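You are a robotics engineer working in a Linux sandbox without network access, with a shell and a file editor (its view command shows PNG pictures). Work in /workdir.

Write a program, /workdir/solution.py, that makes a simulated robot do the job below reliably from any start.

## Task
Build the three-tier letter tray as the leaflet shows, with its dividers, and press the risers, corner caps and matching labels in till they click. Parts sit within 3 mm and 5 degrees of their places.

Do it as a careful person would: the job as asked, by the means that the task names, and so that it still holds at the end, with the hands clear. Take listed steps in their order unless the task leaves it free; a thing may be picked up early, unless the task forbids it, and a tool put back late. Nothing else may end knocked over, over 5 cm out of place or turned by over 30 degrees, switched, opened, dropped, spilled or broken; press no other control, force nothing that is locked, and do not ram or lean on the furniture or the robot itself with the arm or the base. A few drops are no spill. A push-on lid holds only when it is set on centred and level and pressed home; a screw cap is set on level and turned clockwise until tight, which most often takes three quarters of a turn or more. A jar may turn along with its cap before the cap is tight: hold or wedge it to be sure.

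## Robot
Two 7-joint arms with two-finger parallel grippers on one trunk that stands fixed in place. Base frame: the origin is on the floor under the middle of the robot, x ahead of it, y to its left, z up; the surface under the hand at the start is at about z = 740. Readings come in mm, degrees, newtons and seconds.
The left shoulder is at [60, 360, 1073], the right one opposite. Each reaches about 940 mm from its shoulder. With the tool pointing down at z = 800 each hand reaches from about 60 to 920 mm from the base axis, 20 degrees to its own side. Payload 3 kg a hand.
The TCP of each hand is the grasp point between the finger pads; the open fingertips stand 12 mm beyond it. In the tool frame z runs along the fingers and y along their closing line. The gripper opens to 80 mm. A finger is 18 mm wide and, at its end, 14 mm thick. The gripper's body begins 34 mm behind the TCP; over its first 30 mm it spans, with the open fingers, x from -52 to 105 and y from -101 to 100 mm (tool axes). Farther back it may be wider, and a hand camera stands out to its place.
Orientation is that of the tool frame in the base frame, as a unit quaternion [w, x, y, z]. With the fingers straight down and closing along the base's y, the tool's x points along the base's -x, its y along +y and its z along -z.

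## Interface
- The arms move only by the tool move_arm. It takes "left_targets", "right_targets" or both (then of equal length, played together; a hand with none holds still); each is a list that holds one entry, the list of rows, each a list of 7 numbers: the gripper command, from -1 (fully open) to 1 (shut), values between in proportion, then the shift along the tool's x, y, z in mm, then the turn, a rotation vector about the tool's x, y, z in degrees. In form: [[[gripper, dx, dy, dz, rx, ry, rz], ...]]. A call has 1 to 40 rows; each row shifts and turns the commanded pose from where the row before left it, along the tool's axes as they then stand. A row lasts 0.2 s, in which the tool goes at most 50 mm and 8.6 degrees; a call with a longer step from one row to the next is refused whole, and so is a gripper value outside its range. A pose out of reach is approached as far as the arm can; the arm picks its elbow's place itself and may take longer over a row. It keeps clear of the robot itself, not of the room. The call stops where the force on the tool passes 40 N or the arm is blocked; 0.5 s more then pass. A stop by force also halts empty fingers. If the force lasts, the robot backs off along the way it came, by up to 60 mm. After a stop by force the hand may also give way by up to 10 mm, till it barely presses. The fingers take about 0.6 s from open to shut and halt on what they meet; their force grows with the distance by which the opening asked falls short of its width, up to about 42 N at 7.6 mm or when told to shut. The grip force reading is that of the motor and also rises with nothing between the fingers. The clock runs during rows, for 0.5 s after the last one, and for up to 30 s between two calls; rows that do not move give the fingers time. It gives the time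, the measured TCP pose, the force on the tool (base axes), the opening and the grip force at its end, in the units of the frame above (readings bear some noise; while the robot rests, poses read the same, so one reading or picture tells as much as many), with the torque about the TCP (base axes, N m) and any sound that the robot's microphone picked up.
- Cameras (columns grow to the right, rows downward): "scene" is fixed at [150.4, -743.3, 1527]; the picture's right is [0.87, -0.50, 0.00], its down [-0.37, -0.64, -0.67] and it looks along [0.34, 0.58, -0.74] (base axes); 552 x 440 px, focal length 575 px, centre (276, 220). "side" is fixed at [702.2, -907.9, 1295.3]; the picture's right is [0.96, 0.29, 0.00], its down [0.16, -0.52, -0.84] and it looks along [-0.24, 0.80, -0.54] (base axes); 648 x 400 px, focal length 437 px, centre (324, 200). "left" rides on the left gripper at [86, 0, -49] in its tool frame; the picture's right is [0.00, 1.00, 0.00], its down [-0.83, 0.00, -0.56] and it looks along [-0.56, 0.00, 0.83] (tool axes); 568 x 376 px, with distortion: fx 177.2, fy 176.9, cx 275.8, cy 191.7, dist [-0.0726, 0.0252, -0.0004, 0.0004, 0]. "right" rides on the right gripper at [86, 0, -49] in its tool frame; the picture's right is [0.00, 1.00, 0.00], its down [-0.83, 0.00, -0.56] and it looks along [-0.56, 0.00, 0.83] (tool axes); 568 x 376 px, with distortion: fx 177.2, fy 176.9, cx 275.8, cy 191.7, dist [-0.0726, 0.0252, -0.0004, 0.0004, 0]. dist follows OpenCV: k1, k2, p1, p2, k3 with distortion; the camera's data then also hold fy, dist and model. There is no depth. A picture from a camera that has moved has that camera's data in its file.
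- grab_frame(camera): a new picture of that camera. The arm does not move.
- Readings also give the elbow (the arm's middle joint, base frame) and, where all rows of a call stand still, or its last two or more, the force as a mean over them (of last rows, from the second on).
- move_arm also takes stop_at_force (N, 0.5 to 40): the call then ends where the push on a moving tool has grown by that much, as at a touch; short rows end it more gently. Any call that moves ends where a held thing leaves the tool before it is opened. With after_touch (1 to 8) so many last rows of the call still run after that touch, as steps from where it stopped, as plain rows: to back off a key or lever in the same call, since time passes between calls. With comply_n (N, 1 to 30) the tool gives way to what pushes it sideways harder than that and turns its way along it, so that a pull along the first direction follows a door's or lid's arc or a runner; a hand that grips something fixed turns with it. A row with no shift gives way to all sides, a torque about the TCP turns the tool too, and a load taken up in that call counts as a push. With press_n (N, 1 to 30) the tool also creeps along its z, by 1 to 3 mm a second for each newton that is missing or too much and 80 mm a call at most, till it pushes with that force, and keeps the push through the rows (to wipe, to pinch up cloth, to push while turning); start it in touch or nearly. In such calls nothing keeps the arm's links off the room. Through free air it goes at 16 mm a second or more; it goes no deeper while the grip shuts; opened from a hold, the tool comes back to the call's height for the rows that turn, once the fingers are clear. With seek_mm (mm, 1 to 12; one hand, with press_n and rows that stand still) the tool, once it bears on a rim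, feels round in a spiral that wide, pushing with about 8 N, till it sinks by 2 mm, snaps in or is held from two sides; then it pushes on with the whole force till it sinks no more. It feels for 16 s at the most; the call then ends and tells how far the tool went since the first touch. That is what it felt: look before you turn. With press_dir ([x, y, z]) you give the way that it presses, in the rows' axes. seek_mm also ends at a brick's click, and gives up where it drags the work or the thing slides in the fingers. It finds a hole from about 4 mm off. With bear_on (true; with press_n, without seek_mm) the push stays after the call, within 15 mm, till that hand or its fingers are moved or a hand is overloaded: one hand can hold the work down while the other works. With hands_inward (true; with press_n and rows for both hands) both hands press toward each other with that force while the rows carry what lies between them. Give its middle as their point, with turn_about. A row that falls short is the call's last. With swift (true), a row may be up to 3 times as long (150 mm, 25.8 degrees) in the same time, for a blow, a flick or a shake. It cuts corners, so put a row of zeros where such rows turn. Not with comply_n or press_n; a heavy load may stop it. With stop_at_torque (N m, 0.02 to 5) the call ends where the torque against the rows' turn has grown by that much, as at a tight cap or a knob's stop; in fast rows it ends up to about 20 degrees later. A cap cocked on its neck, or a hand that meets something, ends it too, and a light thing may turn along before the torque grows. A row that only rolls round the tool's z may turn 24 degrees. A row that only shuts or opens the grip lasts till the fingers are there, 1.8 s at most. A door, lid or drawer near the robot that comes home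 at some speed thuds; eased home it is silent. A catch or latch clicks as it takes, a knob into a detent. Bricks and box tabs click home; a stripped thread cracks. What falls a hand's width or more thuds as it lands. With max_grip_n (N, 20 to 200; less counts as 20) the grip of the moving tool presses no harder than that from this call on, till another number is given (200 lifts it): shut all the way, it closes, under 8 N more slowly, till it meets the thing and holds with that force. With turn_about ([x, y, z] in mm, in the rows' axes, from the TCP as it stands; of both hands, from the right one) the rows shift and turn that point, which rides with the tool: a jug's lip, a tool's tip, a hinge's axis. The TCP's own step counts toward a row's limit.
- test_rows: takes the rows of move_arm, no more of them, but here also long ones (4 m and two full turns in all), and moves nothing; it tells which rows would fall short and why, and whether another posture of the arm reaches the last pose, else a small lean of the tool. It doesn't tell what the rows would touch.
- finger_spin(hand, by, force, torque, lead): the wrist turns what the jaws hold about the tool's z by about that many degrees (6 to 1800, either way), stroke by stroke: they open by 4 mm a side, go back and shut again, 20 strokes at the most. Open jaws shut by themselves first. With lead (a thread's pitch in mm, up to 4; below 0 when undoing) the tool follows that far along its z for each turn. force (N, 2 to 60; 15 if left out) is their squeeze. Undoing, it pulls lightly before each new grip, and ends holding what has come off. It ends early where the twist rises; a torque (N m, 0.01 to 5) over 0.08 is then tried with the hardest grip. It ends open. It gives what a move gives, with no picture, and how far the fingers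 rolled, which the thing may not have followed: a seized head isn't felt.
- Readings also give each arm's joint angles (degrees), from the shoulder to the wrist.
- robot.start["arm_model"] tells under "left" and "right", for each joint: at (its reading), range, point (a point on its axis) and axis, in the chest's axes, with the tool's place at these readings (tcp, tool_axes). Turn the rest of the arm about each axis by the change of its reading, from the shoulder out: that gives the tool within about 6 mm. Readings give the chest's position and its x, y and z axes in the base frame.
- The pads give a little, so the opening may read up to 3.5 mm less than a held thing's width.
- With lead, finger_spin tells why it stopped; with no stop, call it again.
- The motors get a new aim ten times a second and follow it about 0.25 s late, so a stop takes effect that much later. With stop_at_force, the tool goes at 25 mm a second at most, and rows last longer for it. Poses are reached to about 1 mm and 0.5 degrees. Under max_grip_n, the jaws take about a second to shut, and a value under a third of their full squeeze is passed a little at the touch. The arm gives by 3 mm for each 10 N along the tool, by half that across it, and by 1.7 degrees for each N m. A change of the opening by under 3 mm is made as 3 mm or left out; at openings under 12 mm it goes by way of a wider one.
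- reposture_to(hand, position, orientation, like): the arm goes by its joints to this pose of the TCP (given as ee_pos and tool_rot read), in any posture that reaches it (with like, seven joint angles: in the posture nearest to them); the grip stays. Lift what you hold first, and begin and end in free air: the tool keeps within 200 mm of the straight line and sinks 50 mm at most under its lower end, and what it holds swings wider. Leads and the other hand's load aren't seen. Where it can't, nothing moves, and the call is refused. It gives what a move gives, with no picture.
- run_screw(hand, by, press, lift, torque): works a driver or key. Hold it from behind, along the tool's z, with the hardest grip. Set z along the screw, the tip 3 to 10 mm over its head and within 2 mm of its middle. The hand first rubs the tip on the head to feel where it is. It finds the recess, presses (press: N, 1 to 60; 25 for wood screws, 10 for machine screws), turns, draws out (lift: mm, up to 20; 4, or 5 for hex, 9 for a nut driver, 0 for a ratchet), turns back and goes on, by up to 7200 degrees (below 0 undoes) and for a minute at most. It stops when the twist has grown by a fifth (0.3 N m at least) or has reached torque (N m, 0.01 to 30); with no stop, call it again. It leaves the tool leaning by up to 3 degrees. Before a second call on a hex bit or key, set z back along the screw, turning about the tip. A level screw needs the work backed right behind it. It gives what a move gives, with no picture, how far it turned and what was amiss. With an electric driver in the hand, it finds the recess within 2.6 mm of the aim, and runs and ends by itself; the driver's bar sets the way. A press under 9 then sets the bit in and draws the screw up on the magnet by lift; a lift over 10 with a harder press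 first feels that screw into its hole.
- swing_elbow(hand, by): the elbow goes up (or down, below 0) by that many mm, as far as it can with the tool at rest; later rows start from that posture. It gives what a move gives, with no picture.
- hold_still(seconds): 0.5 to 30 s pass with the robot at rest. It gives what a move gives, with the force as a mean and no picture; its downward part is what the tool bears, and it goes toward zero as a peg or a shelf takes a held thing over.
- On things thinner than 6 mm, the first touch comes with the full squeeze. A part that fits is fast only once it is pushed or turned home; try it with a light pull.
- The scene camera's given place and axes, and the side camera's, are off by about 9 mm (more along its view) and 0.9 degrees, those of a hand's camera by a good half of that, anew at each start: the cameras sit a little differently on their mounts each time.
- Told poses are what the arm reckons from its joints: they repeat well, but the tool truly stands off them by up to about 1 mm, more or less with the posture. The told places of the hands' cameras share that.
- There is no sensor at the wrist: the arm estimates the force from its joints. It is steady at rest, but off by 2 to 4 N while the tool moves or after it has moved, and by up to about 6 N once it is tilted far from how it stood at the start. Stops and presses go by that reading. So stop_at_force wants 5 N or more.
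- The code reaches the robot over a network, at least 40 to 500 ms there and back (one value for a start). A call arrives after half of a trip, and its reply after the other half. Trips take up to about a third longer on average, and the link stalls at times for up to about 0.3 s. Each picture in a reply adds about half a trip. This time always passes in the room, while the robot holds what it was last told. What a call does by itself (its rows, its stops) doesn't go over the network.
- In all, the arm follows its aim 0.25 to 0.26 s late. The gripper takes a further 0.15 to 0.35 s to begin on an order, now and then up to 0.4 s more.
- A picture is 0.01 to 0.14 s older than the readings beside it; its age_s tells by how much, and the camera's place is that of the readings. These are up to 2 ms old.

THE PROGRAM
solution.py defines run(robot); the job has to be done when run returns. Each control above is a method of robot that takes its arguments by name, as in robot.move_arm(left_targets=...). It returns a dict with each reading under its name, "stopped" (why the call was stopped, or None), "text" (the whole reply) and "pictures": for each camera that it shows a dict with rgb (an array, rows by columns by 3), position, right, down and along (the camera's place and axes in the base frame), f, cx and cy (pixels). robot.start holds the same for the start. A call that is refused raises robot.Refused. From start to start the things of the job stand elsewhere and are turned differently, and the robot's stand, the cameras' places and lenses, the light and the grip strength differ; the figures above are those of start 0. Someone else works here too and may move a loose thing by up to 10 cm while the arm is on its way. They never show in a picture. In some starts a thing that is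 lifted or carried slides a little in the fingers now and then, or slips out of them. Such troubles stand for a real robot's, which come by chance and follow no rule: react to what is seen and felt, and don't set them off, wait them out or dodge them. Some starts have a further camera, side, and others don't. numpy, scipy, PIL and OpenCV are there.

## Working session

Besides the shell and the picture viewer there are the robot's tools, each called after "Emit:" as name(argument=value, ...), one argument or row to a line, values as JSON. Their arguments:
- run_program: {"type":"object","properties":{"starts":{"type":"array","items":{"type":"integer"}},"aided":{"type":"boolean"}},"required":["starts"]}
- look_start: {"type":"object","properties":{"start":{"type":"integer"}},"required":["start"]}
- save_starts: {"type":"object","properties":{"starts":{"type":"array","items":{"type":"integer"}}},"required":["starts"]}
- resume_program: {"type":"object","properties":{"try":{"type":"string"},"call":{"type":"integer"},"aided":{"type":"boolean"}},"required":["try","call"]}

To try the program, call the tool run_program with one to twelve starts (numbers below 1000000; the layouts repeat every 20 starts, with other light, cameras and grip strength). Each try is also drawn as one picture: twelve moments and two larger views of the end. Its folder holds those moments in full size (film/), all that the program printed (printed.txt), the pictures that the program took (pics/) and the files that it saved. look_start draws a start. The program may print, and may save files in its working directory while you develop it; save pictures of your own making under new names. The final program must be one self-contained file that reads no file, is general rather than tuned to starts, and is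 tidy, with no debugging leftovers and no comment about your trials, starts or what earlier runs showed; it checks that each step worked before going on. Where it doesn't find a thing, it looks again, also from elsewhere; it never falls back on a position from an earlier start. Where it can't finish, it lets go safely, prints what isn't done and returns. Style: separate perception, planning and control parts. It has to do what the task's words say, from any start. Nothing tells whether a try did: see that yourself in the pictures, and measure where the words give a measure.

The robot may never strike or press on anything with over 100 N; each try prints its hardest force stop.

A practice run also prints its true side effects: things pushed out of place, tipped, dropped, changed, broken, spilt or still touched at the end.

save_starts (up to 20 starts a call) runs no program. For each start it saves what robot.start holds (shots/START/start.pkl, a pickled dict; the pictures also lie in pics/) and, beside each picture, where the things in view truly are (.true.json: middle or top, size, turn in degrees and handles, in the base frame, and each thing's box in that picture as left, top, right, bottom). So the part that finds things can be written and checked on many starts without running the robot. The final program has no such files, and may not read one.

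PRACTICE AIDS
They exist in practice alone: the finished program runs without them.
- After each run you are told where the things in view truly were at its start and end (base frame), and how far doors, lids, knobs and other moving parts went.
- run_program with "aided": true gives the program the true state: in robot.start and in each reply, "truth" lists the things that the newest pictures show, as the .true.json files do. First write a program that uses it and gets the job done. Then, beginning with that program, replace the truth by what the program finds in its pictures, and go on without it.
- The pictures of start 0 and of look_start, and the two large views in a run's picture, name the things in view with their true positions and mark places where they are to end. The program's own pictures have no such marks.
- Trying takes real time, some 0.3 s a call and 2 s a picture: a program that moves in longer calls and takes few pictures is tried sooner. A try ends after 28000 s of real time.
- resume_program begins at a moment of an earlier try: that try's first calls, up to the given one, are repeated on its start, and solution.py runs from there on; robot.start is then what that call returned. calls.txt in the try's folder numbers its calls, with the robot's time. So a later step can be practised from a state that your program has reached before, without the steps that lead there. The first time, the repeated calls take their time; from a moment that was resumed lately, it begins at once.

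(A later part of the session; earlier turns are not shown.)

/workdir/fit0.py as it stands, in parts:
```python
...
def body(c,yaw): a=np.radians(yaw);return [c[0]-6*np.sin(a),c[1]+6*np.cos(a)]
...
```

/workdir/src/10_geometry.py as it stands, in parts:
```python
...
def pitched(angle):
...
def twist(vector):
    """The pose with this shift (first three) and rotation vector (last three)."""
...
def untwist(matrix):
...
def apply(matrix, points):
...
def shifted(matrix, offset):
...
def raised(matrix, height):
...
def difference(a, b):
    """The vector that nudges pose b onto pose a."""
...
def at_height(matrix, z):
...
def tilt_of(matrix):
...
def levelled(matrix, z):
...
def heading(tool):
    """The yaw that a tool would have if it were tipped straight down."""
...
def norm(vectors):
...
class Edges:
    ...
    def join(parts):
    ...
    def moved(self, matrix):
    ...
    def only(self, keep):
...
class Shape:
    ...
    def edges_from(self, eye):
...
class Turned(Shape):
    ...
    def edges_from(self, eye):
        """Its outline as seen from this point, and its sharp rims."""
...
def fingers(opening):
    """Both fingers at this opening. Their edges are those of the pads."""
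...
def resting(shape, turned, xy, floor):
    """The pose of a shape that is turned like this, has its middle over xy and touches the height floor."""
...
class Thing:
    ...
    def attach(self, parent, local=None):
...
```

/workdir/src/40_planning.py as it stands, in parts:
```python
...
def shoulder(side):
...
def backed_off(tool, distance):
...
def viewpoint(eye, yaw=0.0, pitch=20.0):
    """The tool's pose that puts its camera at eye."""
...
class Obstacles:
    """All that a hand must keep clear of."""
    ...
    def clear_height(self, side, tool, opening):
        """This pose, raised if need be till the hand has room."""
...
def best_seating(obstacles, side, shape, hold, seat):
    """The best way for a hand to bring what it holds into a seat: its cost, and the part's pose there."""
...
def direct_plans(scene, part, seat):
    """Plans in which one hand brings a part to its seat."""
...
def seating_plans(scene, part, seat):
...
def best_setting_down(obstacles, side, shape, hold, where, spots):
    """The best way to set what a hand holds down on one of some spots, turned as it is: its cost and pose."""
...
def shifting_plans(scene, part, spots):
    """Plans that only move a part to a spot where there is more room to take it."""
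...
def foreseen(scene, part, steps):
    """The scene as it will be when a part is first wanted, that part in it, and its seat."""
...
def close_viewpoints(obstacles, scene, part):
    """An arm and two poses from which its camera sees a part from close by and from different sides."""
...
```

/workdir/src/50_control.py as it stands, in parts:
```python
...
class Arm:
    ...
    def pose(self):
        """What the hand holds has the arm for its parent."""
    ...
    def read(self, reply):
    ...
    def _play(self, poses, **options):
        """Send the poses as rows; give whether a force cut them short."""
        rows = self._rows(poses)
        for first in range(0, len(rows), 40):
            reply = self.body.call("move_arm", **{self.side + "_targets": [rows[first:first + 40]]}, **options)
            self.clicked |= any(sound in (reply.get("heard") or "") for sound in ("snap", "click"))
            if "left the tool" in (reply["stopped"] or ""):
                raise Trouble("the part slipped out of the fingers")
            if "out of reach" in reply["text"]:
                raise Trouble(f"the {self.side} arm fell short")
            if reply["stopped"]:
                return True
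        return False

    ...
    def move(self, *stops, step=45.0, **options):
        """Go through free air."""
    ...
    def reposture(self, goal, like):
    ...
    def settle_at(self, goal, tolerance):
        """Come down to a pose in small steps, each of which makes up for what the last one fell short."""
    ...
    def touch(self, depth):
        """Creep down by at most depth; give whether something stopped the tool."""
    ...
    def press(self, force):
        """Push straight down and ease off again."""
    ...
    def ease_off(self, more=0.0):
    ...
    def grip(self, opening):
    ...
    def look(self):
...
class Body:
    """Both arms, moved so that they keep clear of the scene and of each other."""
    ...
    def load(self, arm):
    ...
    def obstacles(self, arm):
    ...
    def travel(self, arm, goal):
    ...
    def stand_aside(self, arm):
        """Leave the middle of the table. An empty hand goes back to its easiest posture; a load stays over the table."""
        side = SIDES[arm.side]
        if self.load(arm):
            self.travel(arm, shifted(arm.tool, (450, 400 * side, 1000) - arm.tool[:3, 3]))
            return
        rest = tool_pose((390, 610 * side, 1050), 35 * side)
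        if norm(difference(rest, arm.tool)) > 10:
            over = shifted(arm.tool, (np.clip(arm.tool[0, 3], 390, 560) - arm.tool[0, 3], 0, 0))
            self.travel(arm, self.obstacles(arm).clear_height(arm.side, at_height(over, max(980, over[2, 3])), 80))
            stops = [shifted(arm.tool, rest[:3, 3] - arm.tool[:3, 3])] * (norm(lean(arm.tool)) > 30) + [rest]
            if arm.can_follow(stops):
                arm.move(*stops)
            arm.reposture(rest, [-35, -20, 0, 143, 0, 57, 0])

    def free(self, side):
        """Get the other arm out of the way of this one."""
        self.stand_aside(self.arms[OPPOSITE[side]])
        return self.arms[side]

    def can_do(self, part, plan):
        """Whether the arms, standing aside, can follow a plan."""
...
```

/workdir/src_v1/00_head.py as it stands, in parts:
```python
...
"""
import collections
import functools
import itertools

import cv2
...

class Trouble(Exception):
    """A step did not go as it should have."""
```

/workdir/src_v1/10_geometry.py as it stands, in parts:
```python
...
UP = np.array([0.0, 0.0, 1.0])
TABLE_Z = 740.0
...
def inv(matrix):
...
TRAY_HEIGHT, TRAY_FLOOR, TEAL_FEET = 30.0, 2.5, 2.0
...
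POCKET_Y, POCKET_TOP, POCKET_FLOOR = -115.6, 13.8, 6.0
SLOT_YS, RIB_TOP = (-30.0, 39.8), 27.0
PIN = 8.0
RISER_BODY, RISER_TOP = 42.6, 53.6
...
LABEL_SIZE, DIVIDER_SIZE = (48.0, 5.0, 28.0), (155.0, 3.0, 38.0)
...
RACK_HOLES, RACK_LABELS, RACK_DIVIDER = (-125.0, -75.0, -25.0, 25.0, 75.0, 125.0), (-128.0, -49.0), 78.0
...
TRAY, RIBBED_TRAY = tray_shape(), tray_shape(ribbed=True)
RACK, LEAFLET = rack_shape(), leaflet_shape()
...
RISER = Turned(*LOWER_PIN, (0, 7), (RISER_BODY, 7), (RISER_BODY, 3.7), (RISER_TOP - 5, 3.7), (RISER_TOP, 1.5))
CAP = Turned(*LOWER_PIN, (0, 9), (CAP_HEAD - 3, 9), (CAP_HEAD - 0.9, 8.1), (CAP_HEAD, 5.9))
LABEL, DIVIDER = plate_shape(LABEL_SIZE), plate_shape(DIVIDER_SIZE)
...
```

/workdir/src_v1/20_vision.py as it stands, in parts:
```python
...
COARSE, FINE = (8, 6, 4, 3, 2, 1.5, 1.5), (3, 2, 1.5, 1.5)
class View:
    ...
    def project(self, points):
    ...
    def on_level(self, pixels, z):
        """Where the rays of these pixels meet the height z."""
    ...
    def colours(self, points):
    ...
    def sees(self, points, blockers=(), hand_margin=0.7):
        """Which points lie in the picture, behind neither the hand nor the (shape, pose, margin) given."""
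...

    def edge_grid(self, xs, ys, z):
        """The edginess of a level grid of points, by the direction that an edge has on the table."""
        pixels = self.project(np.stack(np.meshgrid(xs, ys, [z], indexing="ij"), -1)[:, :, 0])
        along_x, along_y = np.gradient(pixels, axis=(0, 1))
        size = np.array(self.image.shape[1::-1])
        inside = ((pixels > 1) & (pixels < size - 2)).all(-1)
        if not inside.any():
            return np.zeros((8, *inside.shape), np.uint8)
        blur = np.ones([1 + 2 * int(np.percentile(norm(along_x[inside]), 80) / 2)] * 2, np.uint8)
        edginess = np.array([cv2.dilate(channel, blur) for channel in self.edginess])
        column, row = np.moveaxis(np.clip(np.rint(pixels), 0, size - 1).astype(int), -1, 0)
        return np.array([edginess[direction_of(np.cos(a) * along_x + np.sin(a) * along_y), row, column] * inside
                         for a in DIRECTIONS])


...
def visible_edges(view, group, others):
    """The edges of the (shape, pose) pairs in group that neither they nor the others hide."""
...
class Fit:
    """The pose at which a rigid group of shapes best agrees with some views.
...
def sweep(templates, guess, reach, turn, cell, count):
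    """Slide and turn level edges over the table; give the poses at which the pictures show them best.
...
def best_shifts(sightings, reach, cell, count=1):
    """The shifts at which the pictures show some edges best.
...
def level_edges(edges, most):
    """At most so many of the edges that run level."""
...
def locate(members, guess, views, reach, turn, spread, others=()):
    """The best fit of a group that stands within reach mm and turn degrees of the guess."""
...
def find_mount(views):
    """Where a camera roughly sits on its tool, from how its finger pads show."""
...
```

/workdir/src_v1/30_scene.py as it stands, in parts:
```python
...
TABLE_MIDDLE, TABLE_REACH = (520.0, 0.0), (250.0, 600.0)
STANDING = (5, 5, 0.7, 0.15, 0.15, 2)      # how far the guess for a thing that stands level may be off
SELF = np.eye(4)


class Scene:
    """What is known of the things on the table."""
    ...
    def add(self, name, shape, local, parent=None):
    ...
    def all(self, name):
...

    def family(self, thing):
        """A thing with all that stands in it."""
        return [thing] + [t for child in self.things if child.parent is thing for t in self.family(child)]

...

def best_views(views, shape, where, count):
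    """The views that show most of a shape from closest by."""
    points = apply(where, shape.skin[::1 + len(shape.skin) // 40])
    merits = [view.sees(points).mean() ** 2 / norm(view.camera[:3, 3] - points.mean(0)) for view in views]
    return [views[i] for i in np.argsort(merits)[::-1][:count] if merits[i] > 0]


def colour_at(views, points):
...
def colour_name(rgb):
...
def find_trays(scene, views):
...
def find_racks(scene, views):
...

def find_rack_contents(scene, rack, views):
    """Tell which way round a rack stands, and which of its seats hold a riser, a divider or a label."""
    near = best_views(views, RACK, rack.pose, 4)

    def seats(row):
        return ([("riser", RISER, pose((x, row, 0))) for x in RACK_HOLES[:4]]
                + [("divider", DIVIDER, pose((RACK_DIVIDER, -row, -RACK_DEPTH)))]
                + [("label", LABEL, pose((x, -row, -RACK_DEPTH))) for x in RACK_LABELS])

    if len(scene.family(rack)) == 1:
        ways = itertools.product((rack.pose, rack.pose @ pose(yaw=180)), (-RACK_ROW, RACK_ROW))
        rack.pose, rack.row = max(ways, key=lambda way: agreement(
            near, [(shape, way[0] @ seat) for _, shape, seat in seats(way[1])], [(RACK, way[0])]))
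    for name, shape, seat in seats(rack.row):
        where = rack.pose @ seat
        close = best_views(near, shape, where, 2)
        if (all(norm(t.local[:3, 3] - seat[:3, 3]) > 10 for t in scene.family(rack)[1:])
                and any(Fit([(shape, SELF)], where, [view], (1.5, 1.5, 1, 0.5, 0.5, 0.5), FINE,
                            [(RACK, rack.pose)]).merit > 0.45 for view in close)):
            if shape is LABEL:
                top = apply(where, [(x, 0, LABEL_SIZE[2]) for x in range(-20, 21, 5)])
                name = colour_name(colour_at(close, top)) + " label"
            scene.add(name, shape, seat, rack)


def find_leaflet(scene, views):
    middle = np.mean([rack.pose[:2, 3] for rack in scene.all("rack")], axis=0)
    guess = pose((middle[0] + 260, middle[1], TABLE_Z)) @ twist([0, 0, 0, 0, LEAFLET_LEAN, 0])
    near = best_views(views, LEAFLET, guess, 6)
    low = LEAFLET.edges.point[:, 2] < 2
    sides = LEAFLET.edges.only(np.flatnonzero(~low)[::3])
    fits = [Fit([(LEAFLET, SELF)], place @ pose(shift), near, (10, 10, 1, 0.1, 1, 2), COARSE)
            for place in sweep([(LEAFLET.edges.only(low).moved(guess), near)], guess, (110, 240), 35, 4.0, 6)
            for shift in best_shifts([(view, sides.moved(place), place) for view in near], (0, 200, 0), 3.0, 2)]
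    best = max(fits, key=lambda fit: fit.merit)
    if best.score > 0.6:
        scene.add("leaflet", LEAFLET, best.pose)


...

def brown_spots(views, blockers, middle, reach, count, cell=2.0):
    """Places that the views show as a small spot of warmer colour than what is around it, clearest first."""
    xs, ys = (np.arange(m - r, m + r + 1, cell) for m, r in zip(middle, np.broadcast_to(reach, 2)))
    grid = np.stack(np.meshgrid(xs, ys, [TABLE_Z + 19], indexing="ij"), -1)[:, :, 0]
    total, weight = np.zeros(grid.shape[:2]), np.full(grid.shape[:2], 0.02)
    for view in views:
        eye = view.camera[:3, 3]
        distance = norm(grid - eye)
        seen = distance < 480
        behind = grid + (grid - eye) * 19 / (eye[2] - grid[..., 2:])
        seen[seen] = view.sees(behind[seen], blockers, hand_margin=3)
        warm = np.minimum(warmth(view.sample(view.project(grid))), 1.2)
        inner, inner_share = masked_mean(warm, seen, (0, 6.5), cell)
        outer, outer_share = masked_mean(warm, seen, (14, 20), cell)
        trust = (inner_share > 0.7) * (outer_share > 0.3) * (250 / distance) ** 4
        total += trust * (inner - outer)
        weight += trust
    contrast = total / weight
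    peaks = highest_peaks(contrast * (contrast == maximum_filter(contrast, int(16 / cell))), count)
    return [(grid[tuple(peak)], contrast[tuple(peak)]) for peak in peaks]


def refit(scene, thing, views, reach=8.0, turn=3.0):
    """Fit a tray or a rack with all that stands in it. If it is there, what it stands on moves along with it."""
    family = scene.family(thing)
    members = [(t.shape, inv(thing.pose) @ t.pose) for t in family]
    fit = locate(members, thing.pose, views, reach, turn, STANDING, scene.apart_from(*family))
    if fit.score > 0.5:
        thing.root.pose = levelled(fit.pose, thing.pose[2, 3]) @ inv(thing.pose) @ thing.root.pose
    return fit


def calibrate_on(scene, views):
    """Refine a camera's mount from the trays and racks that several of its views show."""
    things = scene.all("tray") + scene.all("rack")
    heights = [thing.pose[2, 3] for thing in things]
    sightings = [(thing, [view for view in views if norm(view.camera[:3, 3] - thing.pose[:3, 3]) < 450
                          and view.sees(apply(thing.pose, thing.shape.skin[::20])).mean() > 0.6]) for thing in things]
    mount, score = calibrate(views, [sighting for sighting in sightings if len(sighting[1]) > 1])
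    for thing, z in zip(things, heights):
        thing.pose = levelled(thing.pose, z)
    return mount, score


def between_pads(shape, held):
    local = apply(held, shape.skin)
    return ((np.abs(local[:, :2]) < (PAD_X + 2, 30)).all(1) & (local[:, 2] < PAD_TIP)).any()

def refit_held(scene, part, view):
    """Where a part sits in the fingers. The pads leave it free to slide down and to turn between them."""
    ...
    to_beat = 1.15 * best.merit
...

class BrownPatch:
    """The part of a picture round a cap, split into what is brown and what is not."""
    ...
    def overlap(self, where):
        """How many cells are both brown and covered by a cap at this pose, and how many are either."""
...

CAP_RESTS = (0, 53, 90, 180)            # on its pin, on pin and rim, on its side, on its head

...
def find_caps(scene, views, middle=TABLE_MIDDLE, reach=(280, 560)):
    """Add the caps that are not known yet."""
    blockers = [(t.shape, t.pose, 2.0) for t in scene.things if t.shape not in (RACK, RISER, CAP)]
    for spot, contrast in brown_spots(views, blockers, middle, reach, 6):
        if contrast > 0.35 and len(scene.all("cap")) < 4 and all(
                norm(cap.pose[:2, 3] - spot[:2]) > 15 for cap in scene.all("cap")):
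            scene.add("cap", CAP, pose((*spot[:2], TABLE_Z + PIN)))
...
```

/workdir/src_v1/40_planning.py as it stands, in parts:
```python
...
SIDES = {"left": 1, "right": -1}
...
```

```bash
cd /workdir && python - <<'E'
p='src/50_control.py'; s=open(p).read()
a=s.index('        if norm(difference(rest, arm.tool)) > 10:'); b=s.index('    def free(')
s=s[:a]+'''        if norm(difference(rest, arm.tool)) > 10:
            with contextlib.suppress(OutOfReach):
                arm.move(at_height(arm.tool, max(1000, arm.tool[2, 3])), rest)
            arm.reposture(rest, [-35, -20, 0, 143, 0, 57, 0])

'''+s[b:]
s=s.replace('raise Trouble(f"the {self.side} arm fell short")','raise OutOfReach(f"the {self.side} arm fell short")')
open(p,'w').write(s)
p='src/00_head.py'; s=open(p).read()
s=s.replace('import collections\n','import collections\nimport contextlib\nimport copy\n')
s=s.replace('''


class Trouble(Exception):
    """A step did not go as it should have."""
''','''

class Trouble(Exception):
    """A step did not go as it should have."""


class OutOfReach(Trouble):
    """An arm could not follow its rows."""

''')
open(p,'w').write(s)

p='src/20_vision.py'; s=open(p).read()
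s=s.replace('''    def edge_grid(self''','''    def without(self, placed_shapes):
        """A copy of this view whose edginess leaves out the hand and the edges of these shapes."""
        rows, columns = self.image.shape[:2]
        pixels = np.stack(np.meshgrid(np.arange(2.0, columns, 4), np.arange(2.0, rows, 4)), -1)
        boards = [(shape, where, 5) for shape, where in placed_shapes if shape is LEAFLET]
        hidden = ~self.sees(self.on_level(pixels.reshape(-1, 2), TABLE_Z), boards, hand_margin=1.5)
        blank = cv2.resize(hidden.reshape(pixels.shape[:2]).astype(np.uint8), (columns, rows))
        wires = np.vstack([apply(where, shape.wires) for shape, where in placed_shapes])
        wires = wires[self.sees(wires, [(shape, where, -1) for shape, where in placed_shapes])]
        blank[tuple(np.rint(self.project(wires)).astype(int).T[::-1])] = 1
        other = copy.copy(self)
        other.edginess = self.edginess * (1 - cv2.dilate(blank, np.ones((5, 5))))
        return other

    def edge_grid(self''')
open(p,'w').write(s)

p='src/30_scene.py'; s=open(p).read()
s=s.replace('''STANDING = (5, 5, 0.7, 0.15, 0.15, 2)      # how far the guess for a thing that stands level may be off
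SELF = np.eye(4)
''','''STANDING = (5, 5, 0.05, 0.1, 0.1, 2)        # how far the guess for a thing that rests at a known height may be off
INVENTORY = {"teal tray": 1, "orange tray": 1, "cream tray": 1, "rack": 2, "leaflet": 1, "riser": 8, "cap": 4,
             "teal label": 1, "orange label": 1, "cream label": 1, "divider": 2}
''')
a=s.index('    def family('); b=s.index('def best_views(')
s=s[:a]+'''    def copy(self):
        other = Scene()
        other.things = [copy.copy(thing) for thing in self.things]
        for thing in other.things:
            if thing.parent in self.things:
                thing.parent = other.things[self.things.index(thing.parent)]
        return other

    def missing(self):
        return [name for name, count in INVENTORY.items() if len(self.all(name)) < count]

    def spare(self, name):
        return [thing for thing in self.all(name) if not thing.fitted]

    def strays(self):
        """The small parts that are in no rack and no seat."""
        return [t for t in self.things if t.parent is None and t.shape in (RISER, CAP, LABEL, DIVIDER)]

    def family(self, thing):
        """A thing with all that stands in it."""
        return [thing] + [t for child in self.things if child.parent is thing for t in self.family(child)]

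    def apart_from(self, *things):
        return [(t.shape, t.pose) for t in self.things if t not in things]

    def floor_under(self, point):
        """The height at which something that falls at this point comes to rest."""
        floors = [TABLE_Z]
        for thing in self.all("tray") + self.all("rack"):
            box = thing.shape.boxes[0]
            if (np.abs(apply(inv(thing.pose), (*point[:2], TABLE_Z))[:2]) < box[:2, 1]).all():
                floors.append(thing.pose[2, 3] + box[2, 1])
        return max(floors)


'''+s[b:]
s=s.replace('''def find_rack_contents(''','''def stands_at(scene, shape, where, views):
    """Whether the views show a part of this shape in just this place."""
    return any(Fit([(shape, SELF)], where, [view], (1.5, 1.5, 1, 0.5, 0.5, 0.5), FINE,
                   [(t.shape, t.pose) for t in scene.all("rack") + scene.all("tray")]).merit > 0.45
               for view in best_views(views, shape, where, 2))


def find_rack_contents(''')
a=s.index("        where = rack.pose @ seat\n"); b=s.index('def find_leaflet(')
s=s[:a]+'''        where = rack.pose @ seat
        taken = any(norm(t.local[:3, 3] - seat[:3, 3]) < 10 for t in scene.family(rack)[1:])
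        if not taken and stands_at(scene, shape, where, near):
            if shape is LABEL:
                top = apply(where, [(x, 0, LABEL_SIZE[2]) for x in range(-20, 21, 5)])
                name = colour_name(colour_at(best_views(near, shape, where, 2), top)) + " label"
            scene.add(name, shape, seat, rack)


'''+s[b:]
s=s.replace('def brown_spots(views, blockers, middle, reach, count, cell=2.0):','def brown_spots(scene, views, middle, reach, count, cell=2.0):')
s=s.replace('''    xs, ys = (np.arange(m - r, m + r + 1, cell) for m, r in zip(middle, np.broadcast_to(reach, 2)))
    grid = np.stack(np.meshgrid(xs, ys, [TABLE_Z + 19], indexing="ij"), -1)[:, :, 0]
''','''    blockers = [(t.shape, t.pose, 2.0) for t in scene.things if t.shape not in (RACK, RISER, CAP)]
    xs, ys = (np.arange(m - r, m + r + 1, cell) for m, r in zip(middle, np.broadcast_to(reach, 2)))
    grid = np.stack(np.meshgrid(xs, ys, middle[2:], indexing="ij"), -1)[:, :, 0]
''')
s=s.replace('behind = grid + (grid - eye) * 19 / (eye[2] - grid[..., 2:])','behind = grid + (grid - eye) * 10 / (eye[2] - grid[..., 2:])')
s=s.replace('''    return [(grid[tuple(peak)], contrast[tuple(peak)]) for peak in peaks]
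''','''    return [grid[tuple(peak)] for peak in peaks if contrast[tuple(peak)] > 0.35
            and all(norm(cap.middle - grid[tuple(peak)]) > 18 for cap in scene.all("cap"))]
''')
a=s.index('def refit('); b=s.index('def calibrate_on(')
s=s[:a]+'''def refit(scene, thing, views, reach=8.0, turn=3.0):
    """Whether a thing, with all that stands in it, is near its known pose. If so, that pose is brought up to date."""
    family, frame = scene.family(thing), pose(thing.pose[:3, 3])
    members = [(t.shape, inv(frame) @ t.pose) for t in family]
    fit = locate(members, frame, views, reach, turn, STANDING, scene.apart_from(*family))
    if fit.score > 0.5:
        thing.root.pose = levelled(fit.pose, frame[2, 3]) @ inv(frame) @ thing.root.pose
    return fit.score > 0.5


def find_moved(scene, thing, views):
    """Whether a tray or a rack is found within a hand's length of its known pose."""
    root, start = thing.root, thing.root.pose
    on_root = inv(start) @ thing.pose
    edges = level_edges(thing.shape.edges.moved(thing.pose), 150)
    for place in sweep([(edges, views)], thing.pose, 130, 90 if thing.shape in TRAYS else 45, 4.0, 6):
        root.pose = place @ inv(on_root)
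        if refit(scene, thing, views):
            return True
    root.pose = start
    return False


'''+s[b:]
a=s.index('def refit_held('); b=s.index('class BrownPatch')
s=s[:a]+'''def fit_in_hand(part, view, others, play):
    """Fit a held part, which may be off by play (mm and degrees). One view cannot tell how far off a round part is."""
    x, _, z = apply(inv(view.tool), part.middle) - view.mount[:3, 3]
    frame = view.tool @ pitched(np.degrees(np.arctan2(x, z)))
    spread = np.array(play, float)
    spread[2] *= 0.05 if part.shape in (RISER, CAP) else 1
    fit = Fit([(part.shape, inv(frame) @ part.pose)], frame, [view], spread, FINE, others)
    return fit, fit.pose @ inv(frame) @ part.pose


def refit_held(scene, part, view):
    """Whether a part shows in the fingers, and where. The pads leave it free to slide down and to turn between them."""
    members, others = [(part.shape, part.local)], scene.apart_from(part)
    sag = 3.0 if part.shape in TRAYS else 0.5
    best, where = fit_in_hand(part, view, others, (1.0, 0.2, 1.0, sag, 1.5, 0.2))
    to_beat = 1.15 * best.merit
    plumb = view.tool @ pitched(np.degrees(np.arctan2(-view.tool[2, 0], -view.tool[2, 2])))
    for turn in (0, -6, 6, -12, 12, -20, 20, -30, 30) * bool(best.score < 0.8):
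        slid = shifted(view.tool, 18 * plumb[:3, 2]) @ pitched(turn)
        edges = visible_edges(view, [(part.shape, slid @ part.local)], ())
        edges = edges.only(slice(None, None, 1 + len(edges.point) // 80))
        for shift in best_shifts([(view, edges, plumb)], (3, 0, 22), 1.0, 2 if turn else 4):
            guess = shifted(slid, plumb[:3, :3] @ shift)
            if between_pads(part.shape, inv(view.tool) @ guess @ part.local):
                fit = Fit(members, guess, [view], (0.3, 0.2, 2, sag, 3, 0.3), FINE, others)
                if fit.merit > to_beat:
                    best, where, to_beat = fit, fit.pose @ part.local, fit.merit
    if best.score > 0.5:
        part.pose = where
    return best.score > 0.5


'''+s[b:]
a=s.index('CAP_RESTS = ')
s=s[:a]+'''CAP_RESTS = (0, 53, 90, 180)            # its tilt on its pin, on pin and rim, on its side, on its head


def fit_cap(scene, cap, views, tilts=CAP_RESTS):
    """How well the views show a stray cap near its known place, and the pose in which it rests."""
    near = np.r_[cap.middle[:2], scene.floor_under(cap.middle) + 10]
    patches = [BrownPatch(view, near, scene.apart_from(cap)) for view in views]
    seen = [p.view.on_level(p.corner + np.argwhere(p.brown)[:, ::-1] / p.ZOOM, near[2]) for p in patches]
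    middle = np.median(np.vstack(seen + [near[None]]), axis=0)[:2]

    def placed(values, rest):
        return shifted(pose(yaw=6 * values[2]) @ rest, (*values[:2], 0))

    def misfit(values, rest):
        both, either = np.sum([patch.overlap(placed(values, rest)) for patch in patches], axis=0)
        return 1 - both / max(either, 500)

    results = []
    for tilt in tilts:
        rest = resting(CAP, pitched(tilt), (-3 * np.sin(np.radians(tilt)), 0), scene.floor_under(middle))
        starts = [np.r_[middle, turn / 6] for turn in (range(0, 360, 20) if tilt % 180 else [0])]
        for start in sorted(starts, key=lambda values: misfit(values, rest))[:3]:
            found = minimize(misfit, start, (rest,), "Nelder-Mead", options=dict(
                initial_simplex=start + np.r_[np.zeros((1, 3)), 2 * np.eye(3)], xatol=0.1, fatol=0.002))
            results.append((1 - found.fun, placed(found.x * (1, 1, tilt % 180 > 0), rest)))
    return max(results, key=lambda result: result[0])


def find_caps(scene, views):
    """Add the caps that are not known yet: those in the racks' holes, and strays that want a closer look."""
    for spot in brown_spots(scene, views, (*TABLE_MIDDLE, TABLE_Z + 19), (280, 560), 6)[:4 - len(scene.all("cap"))]:
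        cap = scene.add("cap", CAP, pose((*spot[:2], TABLE_Z + PIN)))
        cap.sure = False
        for rack, x in itertools.product(scene.all("rack"), RACK_HOLES):
            if norm(apply(rack.pose, (x, rack.row, 0))[:2] - spot[:2]) < 7:
                cap.attach(rack, pose((x, rack.row, 0)))
                cap.sure = True


def lying(shape):
    """How a fallen riser, label or divider is turned when it lies along x."""
    return pitched(90) @ pose(yaw=0 if shape is RISER else 90)


def sweep_lying(shape, views, middle, floor, reach, cell, count):
    """The poses near middle at which the views best show a part that lies on the height floor."""
    where = resting(shape, lying(shape), middle[:2], floor)
    frame = pose(apply(where, shape.middle))
    edges = level_edges(shape.edges_from(apply(inv(where), frame[:3, 3] + 300 * UP)).moved(where), 80)
    if shape is not RISER:
        edges = edges.only(edges.point[:, 2] > floor + 1)
    return [place @ inv(frame) @ where for place in sweep([(edges, views)], frame, reach, 180, cell, count)]


def fit_lying(scene, part, views, guesses, leans=((0, 0),)):
    """How well the views show a lying part near one of the guesses, perhaps leaning on something, and its pose."""
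    others, results = scene.apart_from(part), []
    for guess, (about_x, about_y) in itertools.product(guesses, leans):
        middle = apply(guess, part.shape.middle)
        where = resting(part.shape, guess @ inv(lying(part.shape)) @ twist([0, 0, 0, about_x, about_y, 0])
                        @ lying(part.shape), middle[:2], scene.floor_under(middle))
        frame, leaning = pose(apply(where, part.shape.middle)), bool(about_x or about_y)
        fit = Fit([(part.shape, inv(frame) @ where)], frame, views,
                  (5, 5, 4, 8, 8, 5) if leaning else (3, 3, 0.05, 0.1, 0.1, 5), COARSE if leaning else FINE, others)
        results.append((fit.merit * (0.85 if leaning else 1), fit.pose @ inv(frame) @ where))
    return max(results, key=lambda result: result[0])


def fit_fallen(scene, part, views):
    """How well close views show a riser, label or divider lying near its known place, and its pose."""
    guesses = sweep_lying(part.shape, [view.without(scene.apart_from(part)) for view in views], part.middle,
                          scene.floor_under(part.middle), 35, 1.5, 4)
    merit, where = fit_lying(scene, part, views, guesses)
    if merit < 0.7:
        leans = [(0, angle) for angle in (-30, -15, 15, 30)] + [(angle, 0) for angle in (-20, -8, 8, 20)] * (
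            part.shape is not RISER)
        merit, where = max((merit, where), fit_lying(scene, part, views, guesses, leans), key=lambda r: r[0])
    if part.shape is RISER:
        x, y, _ = -where[2, :3]
        return merit, where @ pose(yaw=np.degrees(np.arctan2(y, x)))
    return merit, text_upright(where, views) if part.shape is LABEL else where


def text_upright(where, views):
    """This pose of a lying label or the one with top and bottom swapped, whichever has the lettering near its top."""
    face = LABEL_SIZE[1] / 2 * np.sign(where[2, 1])

    def lettering(way):
        band = apply(way, [(x, face, z) for x in np.arange(-16, 16.1, 0.7) for z in (18, 20, 21.5)])
        return sum(np.log(np.maximum(view.colours(band).sum(1), 1)).std() for view in views)

    return max(where, where @ twist([0, 0, LABEL_SIZE[2], 0, 180, 0]), key=lettering)


def likely_places(scene, part, views):
    """Poses near which the views suggest that a lost part lies, likeliest first."""
    stands = [t for t in scene.all("rack") + scene.all("tray") if scene.floor_under(t.middle) > TABLE_Z + 8]
    areas = {round(scene.floor_under(t.middle)): (t.middle[:2] if t.shape in TRAYS else TABLE_MIDDLE,
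                                                  130 if t.shape in TRAYS else (250, 300)) for t in stands}
    areas[TABLE_Z + 2] = (TABLE_MIDDLE, (280, 580))
    if part.shape is CAP:
        return [pose(spot) for floor, (middle, reach) in sorted(areas.items(), reverse=True)
                for spot in brown_spots(scene, views, (*middle, floor + 15), reach, 8)
                if abs(scene.floor_under(spot) - floor) < 5]
    blanked, found = [view.without(scene.apart_from(part)) for view in views], []
    for floor, (middle, reach) in areas.items():
        for guess in sweep_lying(part.shape, blanked, middle, floor, reach, 3.0, 12):
            near = best_views(views, part.shape, guess, 3)
            if near and abs(scene.floor_under(apply(guess, part.shape.middle)) - floor) < 13:
                found.append(fit_lying(scene, part, near, [guess]))
    found.sort(key=lambda result: -result[0])
    middles = [apply(where, part.shape.middle) for _, where in found]
    return [where for i, (_, where) in enumerate(found) if all(norm(middles[i] - m) > 35 for m in middles[:i])]


def plain_spots(scene, views):
    """Places on the table that the views show to be bare, with nothing known near them."""
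    xs, ys = np.arange(310.0, 641, 5), np.arange(-520.0, 521, 5)
    known = scene.apart_from()
    busy = np.max([view.without(known).edge_grid(xs, ys, TABLE_Z).max(0) for view in views], axis=0)
    busy = cv2.blur((busy > 128).astype(np.float32), (15, 15))
    points = np.vstack([apply(where, shape.skin)[:, :2] for shape, where in known])
    spots = [np.array([xs[i], ys[j]]) for i in range(6, len(xs) - 6, 4) for j in range(6, len(ys) - 6, 4) if busy[i, j] < 0.15]
    return [spot for spot in spots if norm(points - spot).min() > 45]
'''
open(p,'w').write(s)
E
cat > src/55_lookout.py <<'E'


# ====================================================================== looking about

# Where a camera looks from: x, y (to the arm's own side), z, the tool's yaw (likewise) and the opening.
TOUR = [(470, 450, 1060, 0, 80), (430, 230, 1060, 0, 30), (490, 90, 1050, -90, 80),
        (540, 190, 990, 0, 50), (350, 190, 990, 0, 80)]
SECOND_TOUR = [(380, 400, 1000, -30, 80), (560, 370, 1000, 20, 50), (450, 290, 970, -90, 80),
               (560, 60, 1010, -20, 80), (370, 30, 1010, -40, 30)]


class Lookout:
    """Takes the hands' cameras where they are needed and keeps the scene up to date."""

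    def __init__(self, body):
        self.body, self.scene = body, body.scene

    def view_from(self, arm, tool):
        self.body.travel(arm, self.body.obstacles(arm).clear_height(arm.side, tool, 80))
        arm.move(arm.tool)
        return arm.look()

    def free_arms(self):
        return [arm for arm in self.body.arms.values() if not self.body.load(arm)]

    def tour(self, stops):
        """Views of the whole table, by side."""
        views = {}
        for arm in self.free_arms():
            self.body.free(arm.side)
            side, views[arm.side] = SIDES[arm.side], []
            for x, y, z, yaw, arm.asked_opening in stops:
                views[arm.side].append(self.view_from(arm, viewpoint((x, y * side, z), yaw * side)))
        return views

    def overlook(self, point):
        """Three views of the table round a point."""
        arm = self.body.free(min(self.free_arms(), key=lambda a: norm(shoulder(a.side) - point)).side)
        arm.asked_opening, side = 80, SIDES[arm.side]
        return [self.view_from(arm, viewpoint((np.clip(point[0] + dx, 350, 560),
                                               side * np.clip(side * point[1] + dy, -150, 480), z), yaw * side))
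                for dx, dy, z, yaw in ((-50, -40, 1060, 0), (20, 60, 1040, -80), (50, -20, 1020, -20))]

    def survey(self):
        """Calibrate the cameras and find everything."""
        for arm in self.body.arms.values():
            self.body.stand_aside(arm)
        views = {side: [] for side in SIDES}
        for stops in (TOUR, SECOND_TOUR):
            for side, new in self.tour(stops).items():
                if not views[side]:
                    self.body.arms[side].mount, _ = find_mount(new)
                views[side] += new
            self.take_stock(views)
            if not self.scene.missing():
                return
        if any(name.endswith(("tray", "rack")) for name in self.scene.missing()):
            raise Trouble("not to be found: " + ", ".join(self.scene.missing()))

    def take_stock(self, views):
        scene, everywhere = self.scene, views["left"] + views["right"]
        for _ in range(2):
            if len(scene.all("tray") + scene.all("rack")) < 5:
                find_trays(scene, everywhere)
                find_racks(scene, everywhere)
                for side, arm in self.body.arms.items():
                    arm.mount, _ = calibrate_on(scene, views[side])
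        for rack in scene.all("rack"):
            find_rack_contents(scene, rack, everywhere)
        if scene.all("rack") and not scene.all("leaflet"):
            find_leaflet(scene, everywhere)
        find_caps(scene, everywhere)
        for cap in scene.strays():
            if not cap.sure and not self.inspect(cap):
                scene.things.remove(cap)

    def relocate(self, thing):
        """Find a tray or a rack again that is no longer where it was."""
        if not find_moved(self.scene, thing, self.overlook(thing.middle)):
            if not find_moved(self.scene, thing, sum(self.tour(TOUR).values(), [])):
                raise Trouble(f"the {thing.name} is not to be found")
        thing.sure = True

    def inspect(self, part):
        """Look at a stray from close by; give whether it is there, and note how it lies."""
        side, tools = close_viewpoints(Obstacles(self.scene.apart_from()), self.scene, part)
        arm = self.body.free(side)
        arm.asked_opening = 80
        views = [self.view_from(arm, tool) for tool in tools]
        merit, where = (fit_cap if part.shape is CAP else fit_fallen)(self.scene, part, views)
        part.sure = merit > 0.5
        if part.sure:
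            part.pose = where
        return part.sure

    def look_for(self, part, seats=()):
        """Find a small part that is not where it was. seats are (stand, pose in it) where it might still stand."""
        last, tried = part.middle, []
        self.scene.things.remove(part)
        for looks in (lambda: self.overlook(last), lambda: sum(self.tour(TOUR).values(), []),
                      lambda: sum(self.tour(SECOND_TOUR).values(), [])):
            views = looks()
            self.check_stands(views)
            for stand, seat in seats:
                if stands_at(self.scene, part.shape, stand.pose @ seat, views):
                    part.attach(stand, seat)
                    part.sure = True
            part.attach(part.parent if part.sure else None)
            for where in likely_places(self.scene, part, views)[:2] if not part.sure else ():
                part.pose = where
                if not part.sure and all(norm(part.middle - point) > 25 for point in tried):
                    tried.append(part.middle)
                    if self.inspect(part):
                        break
            if part.sure:
                self.scene.things.append(part)
                return
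        raise Trouble(f"the {part.name} is not to be found")

    def check_stands(self, views):
        """Bring the poses of the trays and racks that these views show up to date."""
        for thing in self.scene.all("tray") + self.scene.all("rack"):
            if not any(t.parent is thing for t in self.scene.all("tray")):
                near = best_views(views, thing.shape, thing.pose, 2)
                if near and near[0].sees(apply(thing.pose, thing.shape.wires[::9])).mean() > 0.7:
                    refit(self.scene, thing, near) or find_moved(self.scene, thing, near)

    def confirm(self, arm, part):
        """Look at a part from just over its hold; give whether it is there, and bring its pose up to date."""
        view = arm.look()
        if part.shape is CAP and part.parent is None:
            merit, where = fit_cap(self.scene, part, [view], [round(tilt_of(part.pose))])
            part.sure = merit > 0.5
            if part.sure:
                part.pose = where
        elif part.parent is None:
            part.sure = refit(self.scene, part, [view])
        elif refit(self.scene, part.parent, [view]):
            part.sure = stands_at(self.scene, part.shape, part.pose, [view])
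        else:
            part.parent.sure = False
            return False
        return part.sure
E
cat > src/60_job.py <<'E'


# ============================================================================= job

ATTEMPTS = 7
# How far each part goes down from first touching its seat, and how hard it is pressed till it clicks.
SINKS = {RISER: PIN, CAP: PIN, LABEL: POCKET_TOP - POCKET_FLOOR, DIVIDER: RIB_TOP - TRAY_FLOOR,
         TRAY: RISER_TOP - RISER_BODY, RIBBED_TRAY: RISER_TOP - RISER_BODY}
PRESSES = {RISER: (21, 25, 29), CAP: (12, 18, 24), LABEL: (18, 23, 28)}
# Where to try next, along the tool's x and y, when a part lands beside its hole.
PECKS = [(0, 0), (0, 0), (0.7, 0), (-0.7, 0), (0, 0.6), (0, -0.6), (1.4, 0), (-1.4, 0),
         (0.7, 0.8), (-0.7, -0.8), (0.7, -0.8), (-0.7, 0.8), (2.3, 0), (-2.3, 0)]


class Job:
    def __init__(self, robot):
        self.scene = Scene()
        self.body = Body(robot, self.scene)
        self.lookout = Lookout(self.body)
        self.steps = list(STEPS)
        self.seats = []             # where the part in work has stood or is to stand

    # ------------------------------------------------------------ taking and letting go

    def choose(self, part, plans):
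        """The first of the plans that the arms can follow."""
        for arm in self.body.arms.values():
            self.body.stand_aside(arm)
        return next((plan for plan in itertools.islice(plans, 15) if self.body.can_do(part, plan)), None)

    def close_on(self, arm, part, hold):
        """Shut the jaws on a part, which they centre and square between them."""
        arm.grip(0)
        if abs(arm.opening - hold.width) > (1.5 if hold.from_top else 2.5):
            arm.grip(hold.width + JAW_ROOM)
            part.sure = False
            raise Trouble(f"the fingers missed the {part.name}")
        off = untwist(inv(arm.tool) @ part.pose @ hold.tool)
        part.attach(arm, twist(off * (1, 0, 1, 0, 1, 0)) @ inv(hold.tool))
        arm.hold = hold

    def pick(self, part, plan):
        """Take a part up as planned; give the arm that holds it."""
        arm, planned = self.body.arms[plan.side], part.pose @ plan.hold.tool
        arm.asked_opening = plan.hold.width + JAW_ROOM
        self.body.travel(arm, raised(planned, 60 if part.shape in TRAYS else 25))
        if not self.lookout.confirm(arm, part) or norm(difference(part.pose @ plan.hold.tool, planned)) > 12:
            raise Trouble(f"the {part.name} is not where it was")
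        if part.parent:
            self.seats.append((part.parent, part.local))
        arm.settle_at(part.pose @ plan.hold.tool, 0.5)
        if part.shape in (LABEL, DIVIDER) and not plan.hold.from_top and arm.touch(4):
            arm.ease_off(0.2)
        self.close_on(arm, part, plan.hold)
        arm.move(raised(arm.tool, 12), step=4.0)
        return arm

    def hand_over(self, giver, part, plan):
        """Turn a part up and pass it to the other hand; give that arm."""
        taker = self.body.arms[OPPOSITE[giver.side]]
        self.body.travel(giver, plan.goal @ inv(part.local))
        if not refit_held(self.scene, part, giver.look()):
            raise Trouble(f"the {part.name} is awry in the fingers")
        taker.asked_opening = plan.second.width + JAW_ROOM
        grasp = part.pose @ plan.second.tool
        self.body.travel(taker, backed_off(grasp, 150))
        taker.move(backed_off(grasp, 20), step=20.0)
        view = taker.look()
        fit, where = fit_in_hand(part, view, [(fingers(round(giver.opening)), giver.tool)], (1.5, 1.5, 1.5, 1, 2, 1))
        if fit.score > 0.5:
            part.pose = where
        grasp = part.pose @ plan.second.tool
        taker.move(backed_off(grasp, 2), step=4.0, stop_at_force=10)
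        for distance in (1, 0):
            taker.move(backed_off(grasp, distance))
        self.close_on(taker, part, plan.second)
        giver.grip(plan.hold.width + JAW_ROOM)
        giver.move(backed_off(giver.tool, 30), step=5.0)
        giver.move(backed_off(giver.tool, 120))
        self.body.stand_aside(giver)
        return taker

    def let_go(self, arm):
        arm.grip(arm.hold.width + JAW_ROOM)
        arm.move(raised(arm.tool, 30), step=8.0)

    def set_down(self, arm, part, goal):
        self.body.travel(arm, raised(goal @ inv(part.local), 15))
        if arm.touch(25):
            arm.ease_off()
        part.attach(None)
        part.sure = False
        self.let_go(arm)

    # ------------------------------------------------------------ seating

    def look_at_seat(self, arm, part, tray, seat, height):
        """Hold a part over its seat and see where both are."""
        for _ in range(3):
            tool = raised(tray.pose @ seat, height) @ inv(part.local)
            if part.shape in TRAYS:                 # aside, or it would hide the risers
                tool = tool @ pose((0, 55 * np.sign(part.local[1, 3]), 0))
            self.body.travel(arm, tool) if norm(difference(tool, arm.tool)) > 90 else arm.move(tool)
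            view = arm.look()
            if not refit_held(self.scene, part, view):
                raise Trouble(f"the {part.name} is awry in the fingers")
            if refit(self.scene, tray, [view], reach=5):
                return
            self.lookout.relocate(tray)
            self.body.free(arm.side)
        raise Trouble(f"the {tray.name} does not show under the {part.name}")

    def insert(self, arm, part, tray, seat):
        """Bring the held part into a seat of a tray and press it home."""
        held = arm.hold._replace(tool=inv(part.local))
        _, where = best_seating(self.body.obstacles(arm), arm.side, part.shape, held, tray.pose @ seat)
        if where is None:
            raise Trouble(f"there is no way to seat the {part.name}")
        seat, sink = inv(tray.pose) @ where, SINKS[part.shape]
        self.seats.append((tray, raised(seat, 1)))

        def tool_at(height):
            return raised(tray.pose @ seat, height) @ inv(part.local)

        for count, peck in enumerate(PECKS):
            self.look_at_seat(arm, part, tray, seat, sink + (15 if count else 32))
            arm.move(tool_at(sink + 12))
            aside = pose(yaw=heading(arm.tool))[:3, :2] @ peck * (3 if part.shape in TRAYS else 1)
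            arm.settle_at(shifted(tool_at(sink + 1), aside), 0.25)
            if self.push_home(arm, part, (tray.pose @ seat)[2, 3], 12 if count < 6 else 17):
                break
            arm.move(raised(arm.tool, (tool_at(sink + 12) - arm.tool)[2, 3]), step=5.0)
        else:
            raise Trouble(f"the {part.name} does not find its seat")
        part.attach(tray, seat)
        part.fitted = True
        self.let_go(arm)
        refit(self.scene, tray, [arm.look()])

    def push_home(self, arm, part, seat_z, force):
        """Lower a part that is just over its seat; give whether it went home. Only a part that has sunk is pressed hard."""
        def height():
            return part.pose[2, 3] - seat_z

        arm.clicked, sink = False, SINKS[part.shape]
        arm.touch(sink + 6)
        if part.shape not in PRESSES:
            arm.press(8)
            return height() < (6 if part.shape in TRAYS else 3)
        if height() > 3 and not arm.clicked:
            arm.press(force)
        for force in PRESSES[part.shape]:
            if height() < 3.5 and not arm.clicked:
                arm.press(force)
        if height() > 3.5 and not arm.clicked:
            # It rests on the rim, which tells how far from the camera it really is.
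            error = height() - np.clip(height(), sink - 3, sink - 0.5)
            sight = part.pose[:3, 3] - (arm.tool @ arm.mount)[:3, 3]
            part.pose = shifted(part.pose, -np.clip(error, -4, 4) * sight / min(sight[2], -50))
        return arm.clicked

    # ------------------------------------------------------------ the steps

    def free_spots(self):
        return plain_spots(self.scene, self.views)

    def shift(self, part, worthwhile=lambda goal: True):
        """Move a stray to where there is more room."""
        views = self.lookout.overlook(np.array([480, 380 * np.sign(part.middle[1]), TABLE_Z]))
        spots = [spot for spot in plain_spots(self.scene, views)
                 if norm(spot - self.scene["teal tray"].middle[:2]) > 260 and norm(spot - part.middle[:2]) > 40]
        plan = self.choose(part, shifting_plans(self.scene, part, spots))
        if plan is None:
            raise Trouble(f"there is no way to take the {part.name}")
        self.set_down(self.pick(part, plan), part, plan.goal)

    def make_room(self):
        """Move the strays that the growing stack would shut in."""
        for part in self.scene.strays():
            if part.name != self.steps[0].name and not any(seating_plans(*foreseen(self.scene, part, self.steps))):
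                self.shift(part)
                self.catch_up()

    def catch_up(self):
        """Look again at whatever is not sure to be where it was."""
        for thing in self.scene.all("tray") + self.scene.all("rack"):
            if not thing.sure:
                self.lookout.relocate(thing)
        for part in [thing for thing in self.scene.things if not thing.sure]:
            if part.parent is not None or getattr(part, "lost", False) or not self.lookout.inspect(part):
                self.lookout.look_for(part, self.seats)
            part.lost = False

    def fetch(self, name, seat):
        """Take up a part for a seat, strays first; give the arm that holds it ready, and the part."""
        spares = self.scene.spare(name)
        for part in spares:
            if part in self.scene.strays():
                plan = self.choose(part, seating_plans(self.scene, part, seat))
                if plan is None:
                    self.shift(part)
                    raise Trouble(f"the {name} had to be moved first")
                break
        else:
            costs = [next((plan.cost for plan in direct_plans(self.scene, part, seat)), np.inf)
                     + norm(part.middle - seat[:3, 3]) / 500 for part in spares]
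            for part in [spares[i] for i in np.argsort(costs)]:
                plan = self.choose(part, direct_plans(self.scene, part, seat))
                if plan:
                    break
            else:
                raise Trouble(f"there is no {name} within reach")
        arm = self.pick(part, plan)
        return (self.hand_over(arm, part, plan) if plan.second else arm), part

    def recover(self):
        """After a trouble, bring the hands clear and empty."""
        for arm in self.body.arms.values():
            part = self.body.load(arm)
            if part and arm.opening < 0.4 * min(arm.hold.width, 7):
                part.attach(None)
                part.sure, part.lost = False, True
                part.pose = resting(part.shape, part.pose, part.middle[:2], TABLE_Z)
        for arm in self.body.arms.values():
            if not self.body.load(arm):
                self.body.stand_aside(arm)
        for arm in self.body.arms.values():
            part = self.body.load(arm)
            if part:
                views = self.lookout.overlook(np.array([480, 200 * SIDES[arm.side], TABLE_Z]))
                self.body.free(arm.side)
                _, goal = best_setting_down(self.body.obstacles(arm), arm.side, part.shape,
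                                            arm.hold._replace(tool=inv(part.local)), part.pose,
                                            plain_spots(self.scene, views))
                if goal is None:
                    raise Trouble(f"there is no room to set the {part.name} down")
                self.set_down(arm, part, goal)

    def do(self, step):
        tray = self.scene[step.tray]
        for _ in range(ATTEMPTS):
            try:
                self.recover()
                self.catch_up()
                self.make_room()
                self.seats = []
                arm, part = self.fetch(step.name, tray.pose @ step.seat)
                return self.insert(arm, part, tray, step.seat)
            except Trouble as trouble:
                print(f"{step.name}: {trouble}")
        raise Trouble(f"the {step.name} could not be fitted")

    def build(self):
        self.lookout.survey()
        while self.steps:
            self.do(self.steps[0])
            self.steps.pop(0)


def run(robot):
    job = Job(robot)
    try:
        job.build()
    except Trouble as trouble:
        print(f"Not finished, because {trouble}. Left to fit:", ", ".join(step.name for step in job.steps))
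    job.recover()
E
```

```text
(no output)
```

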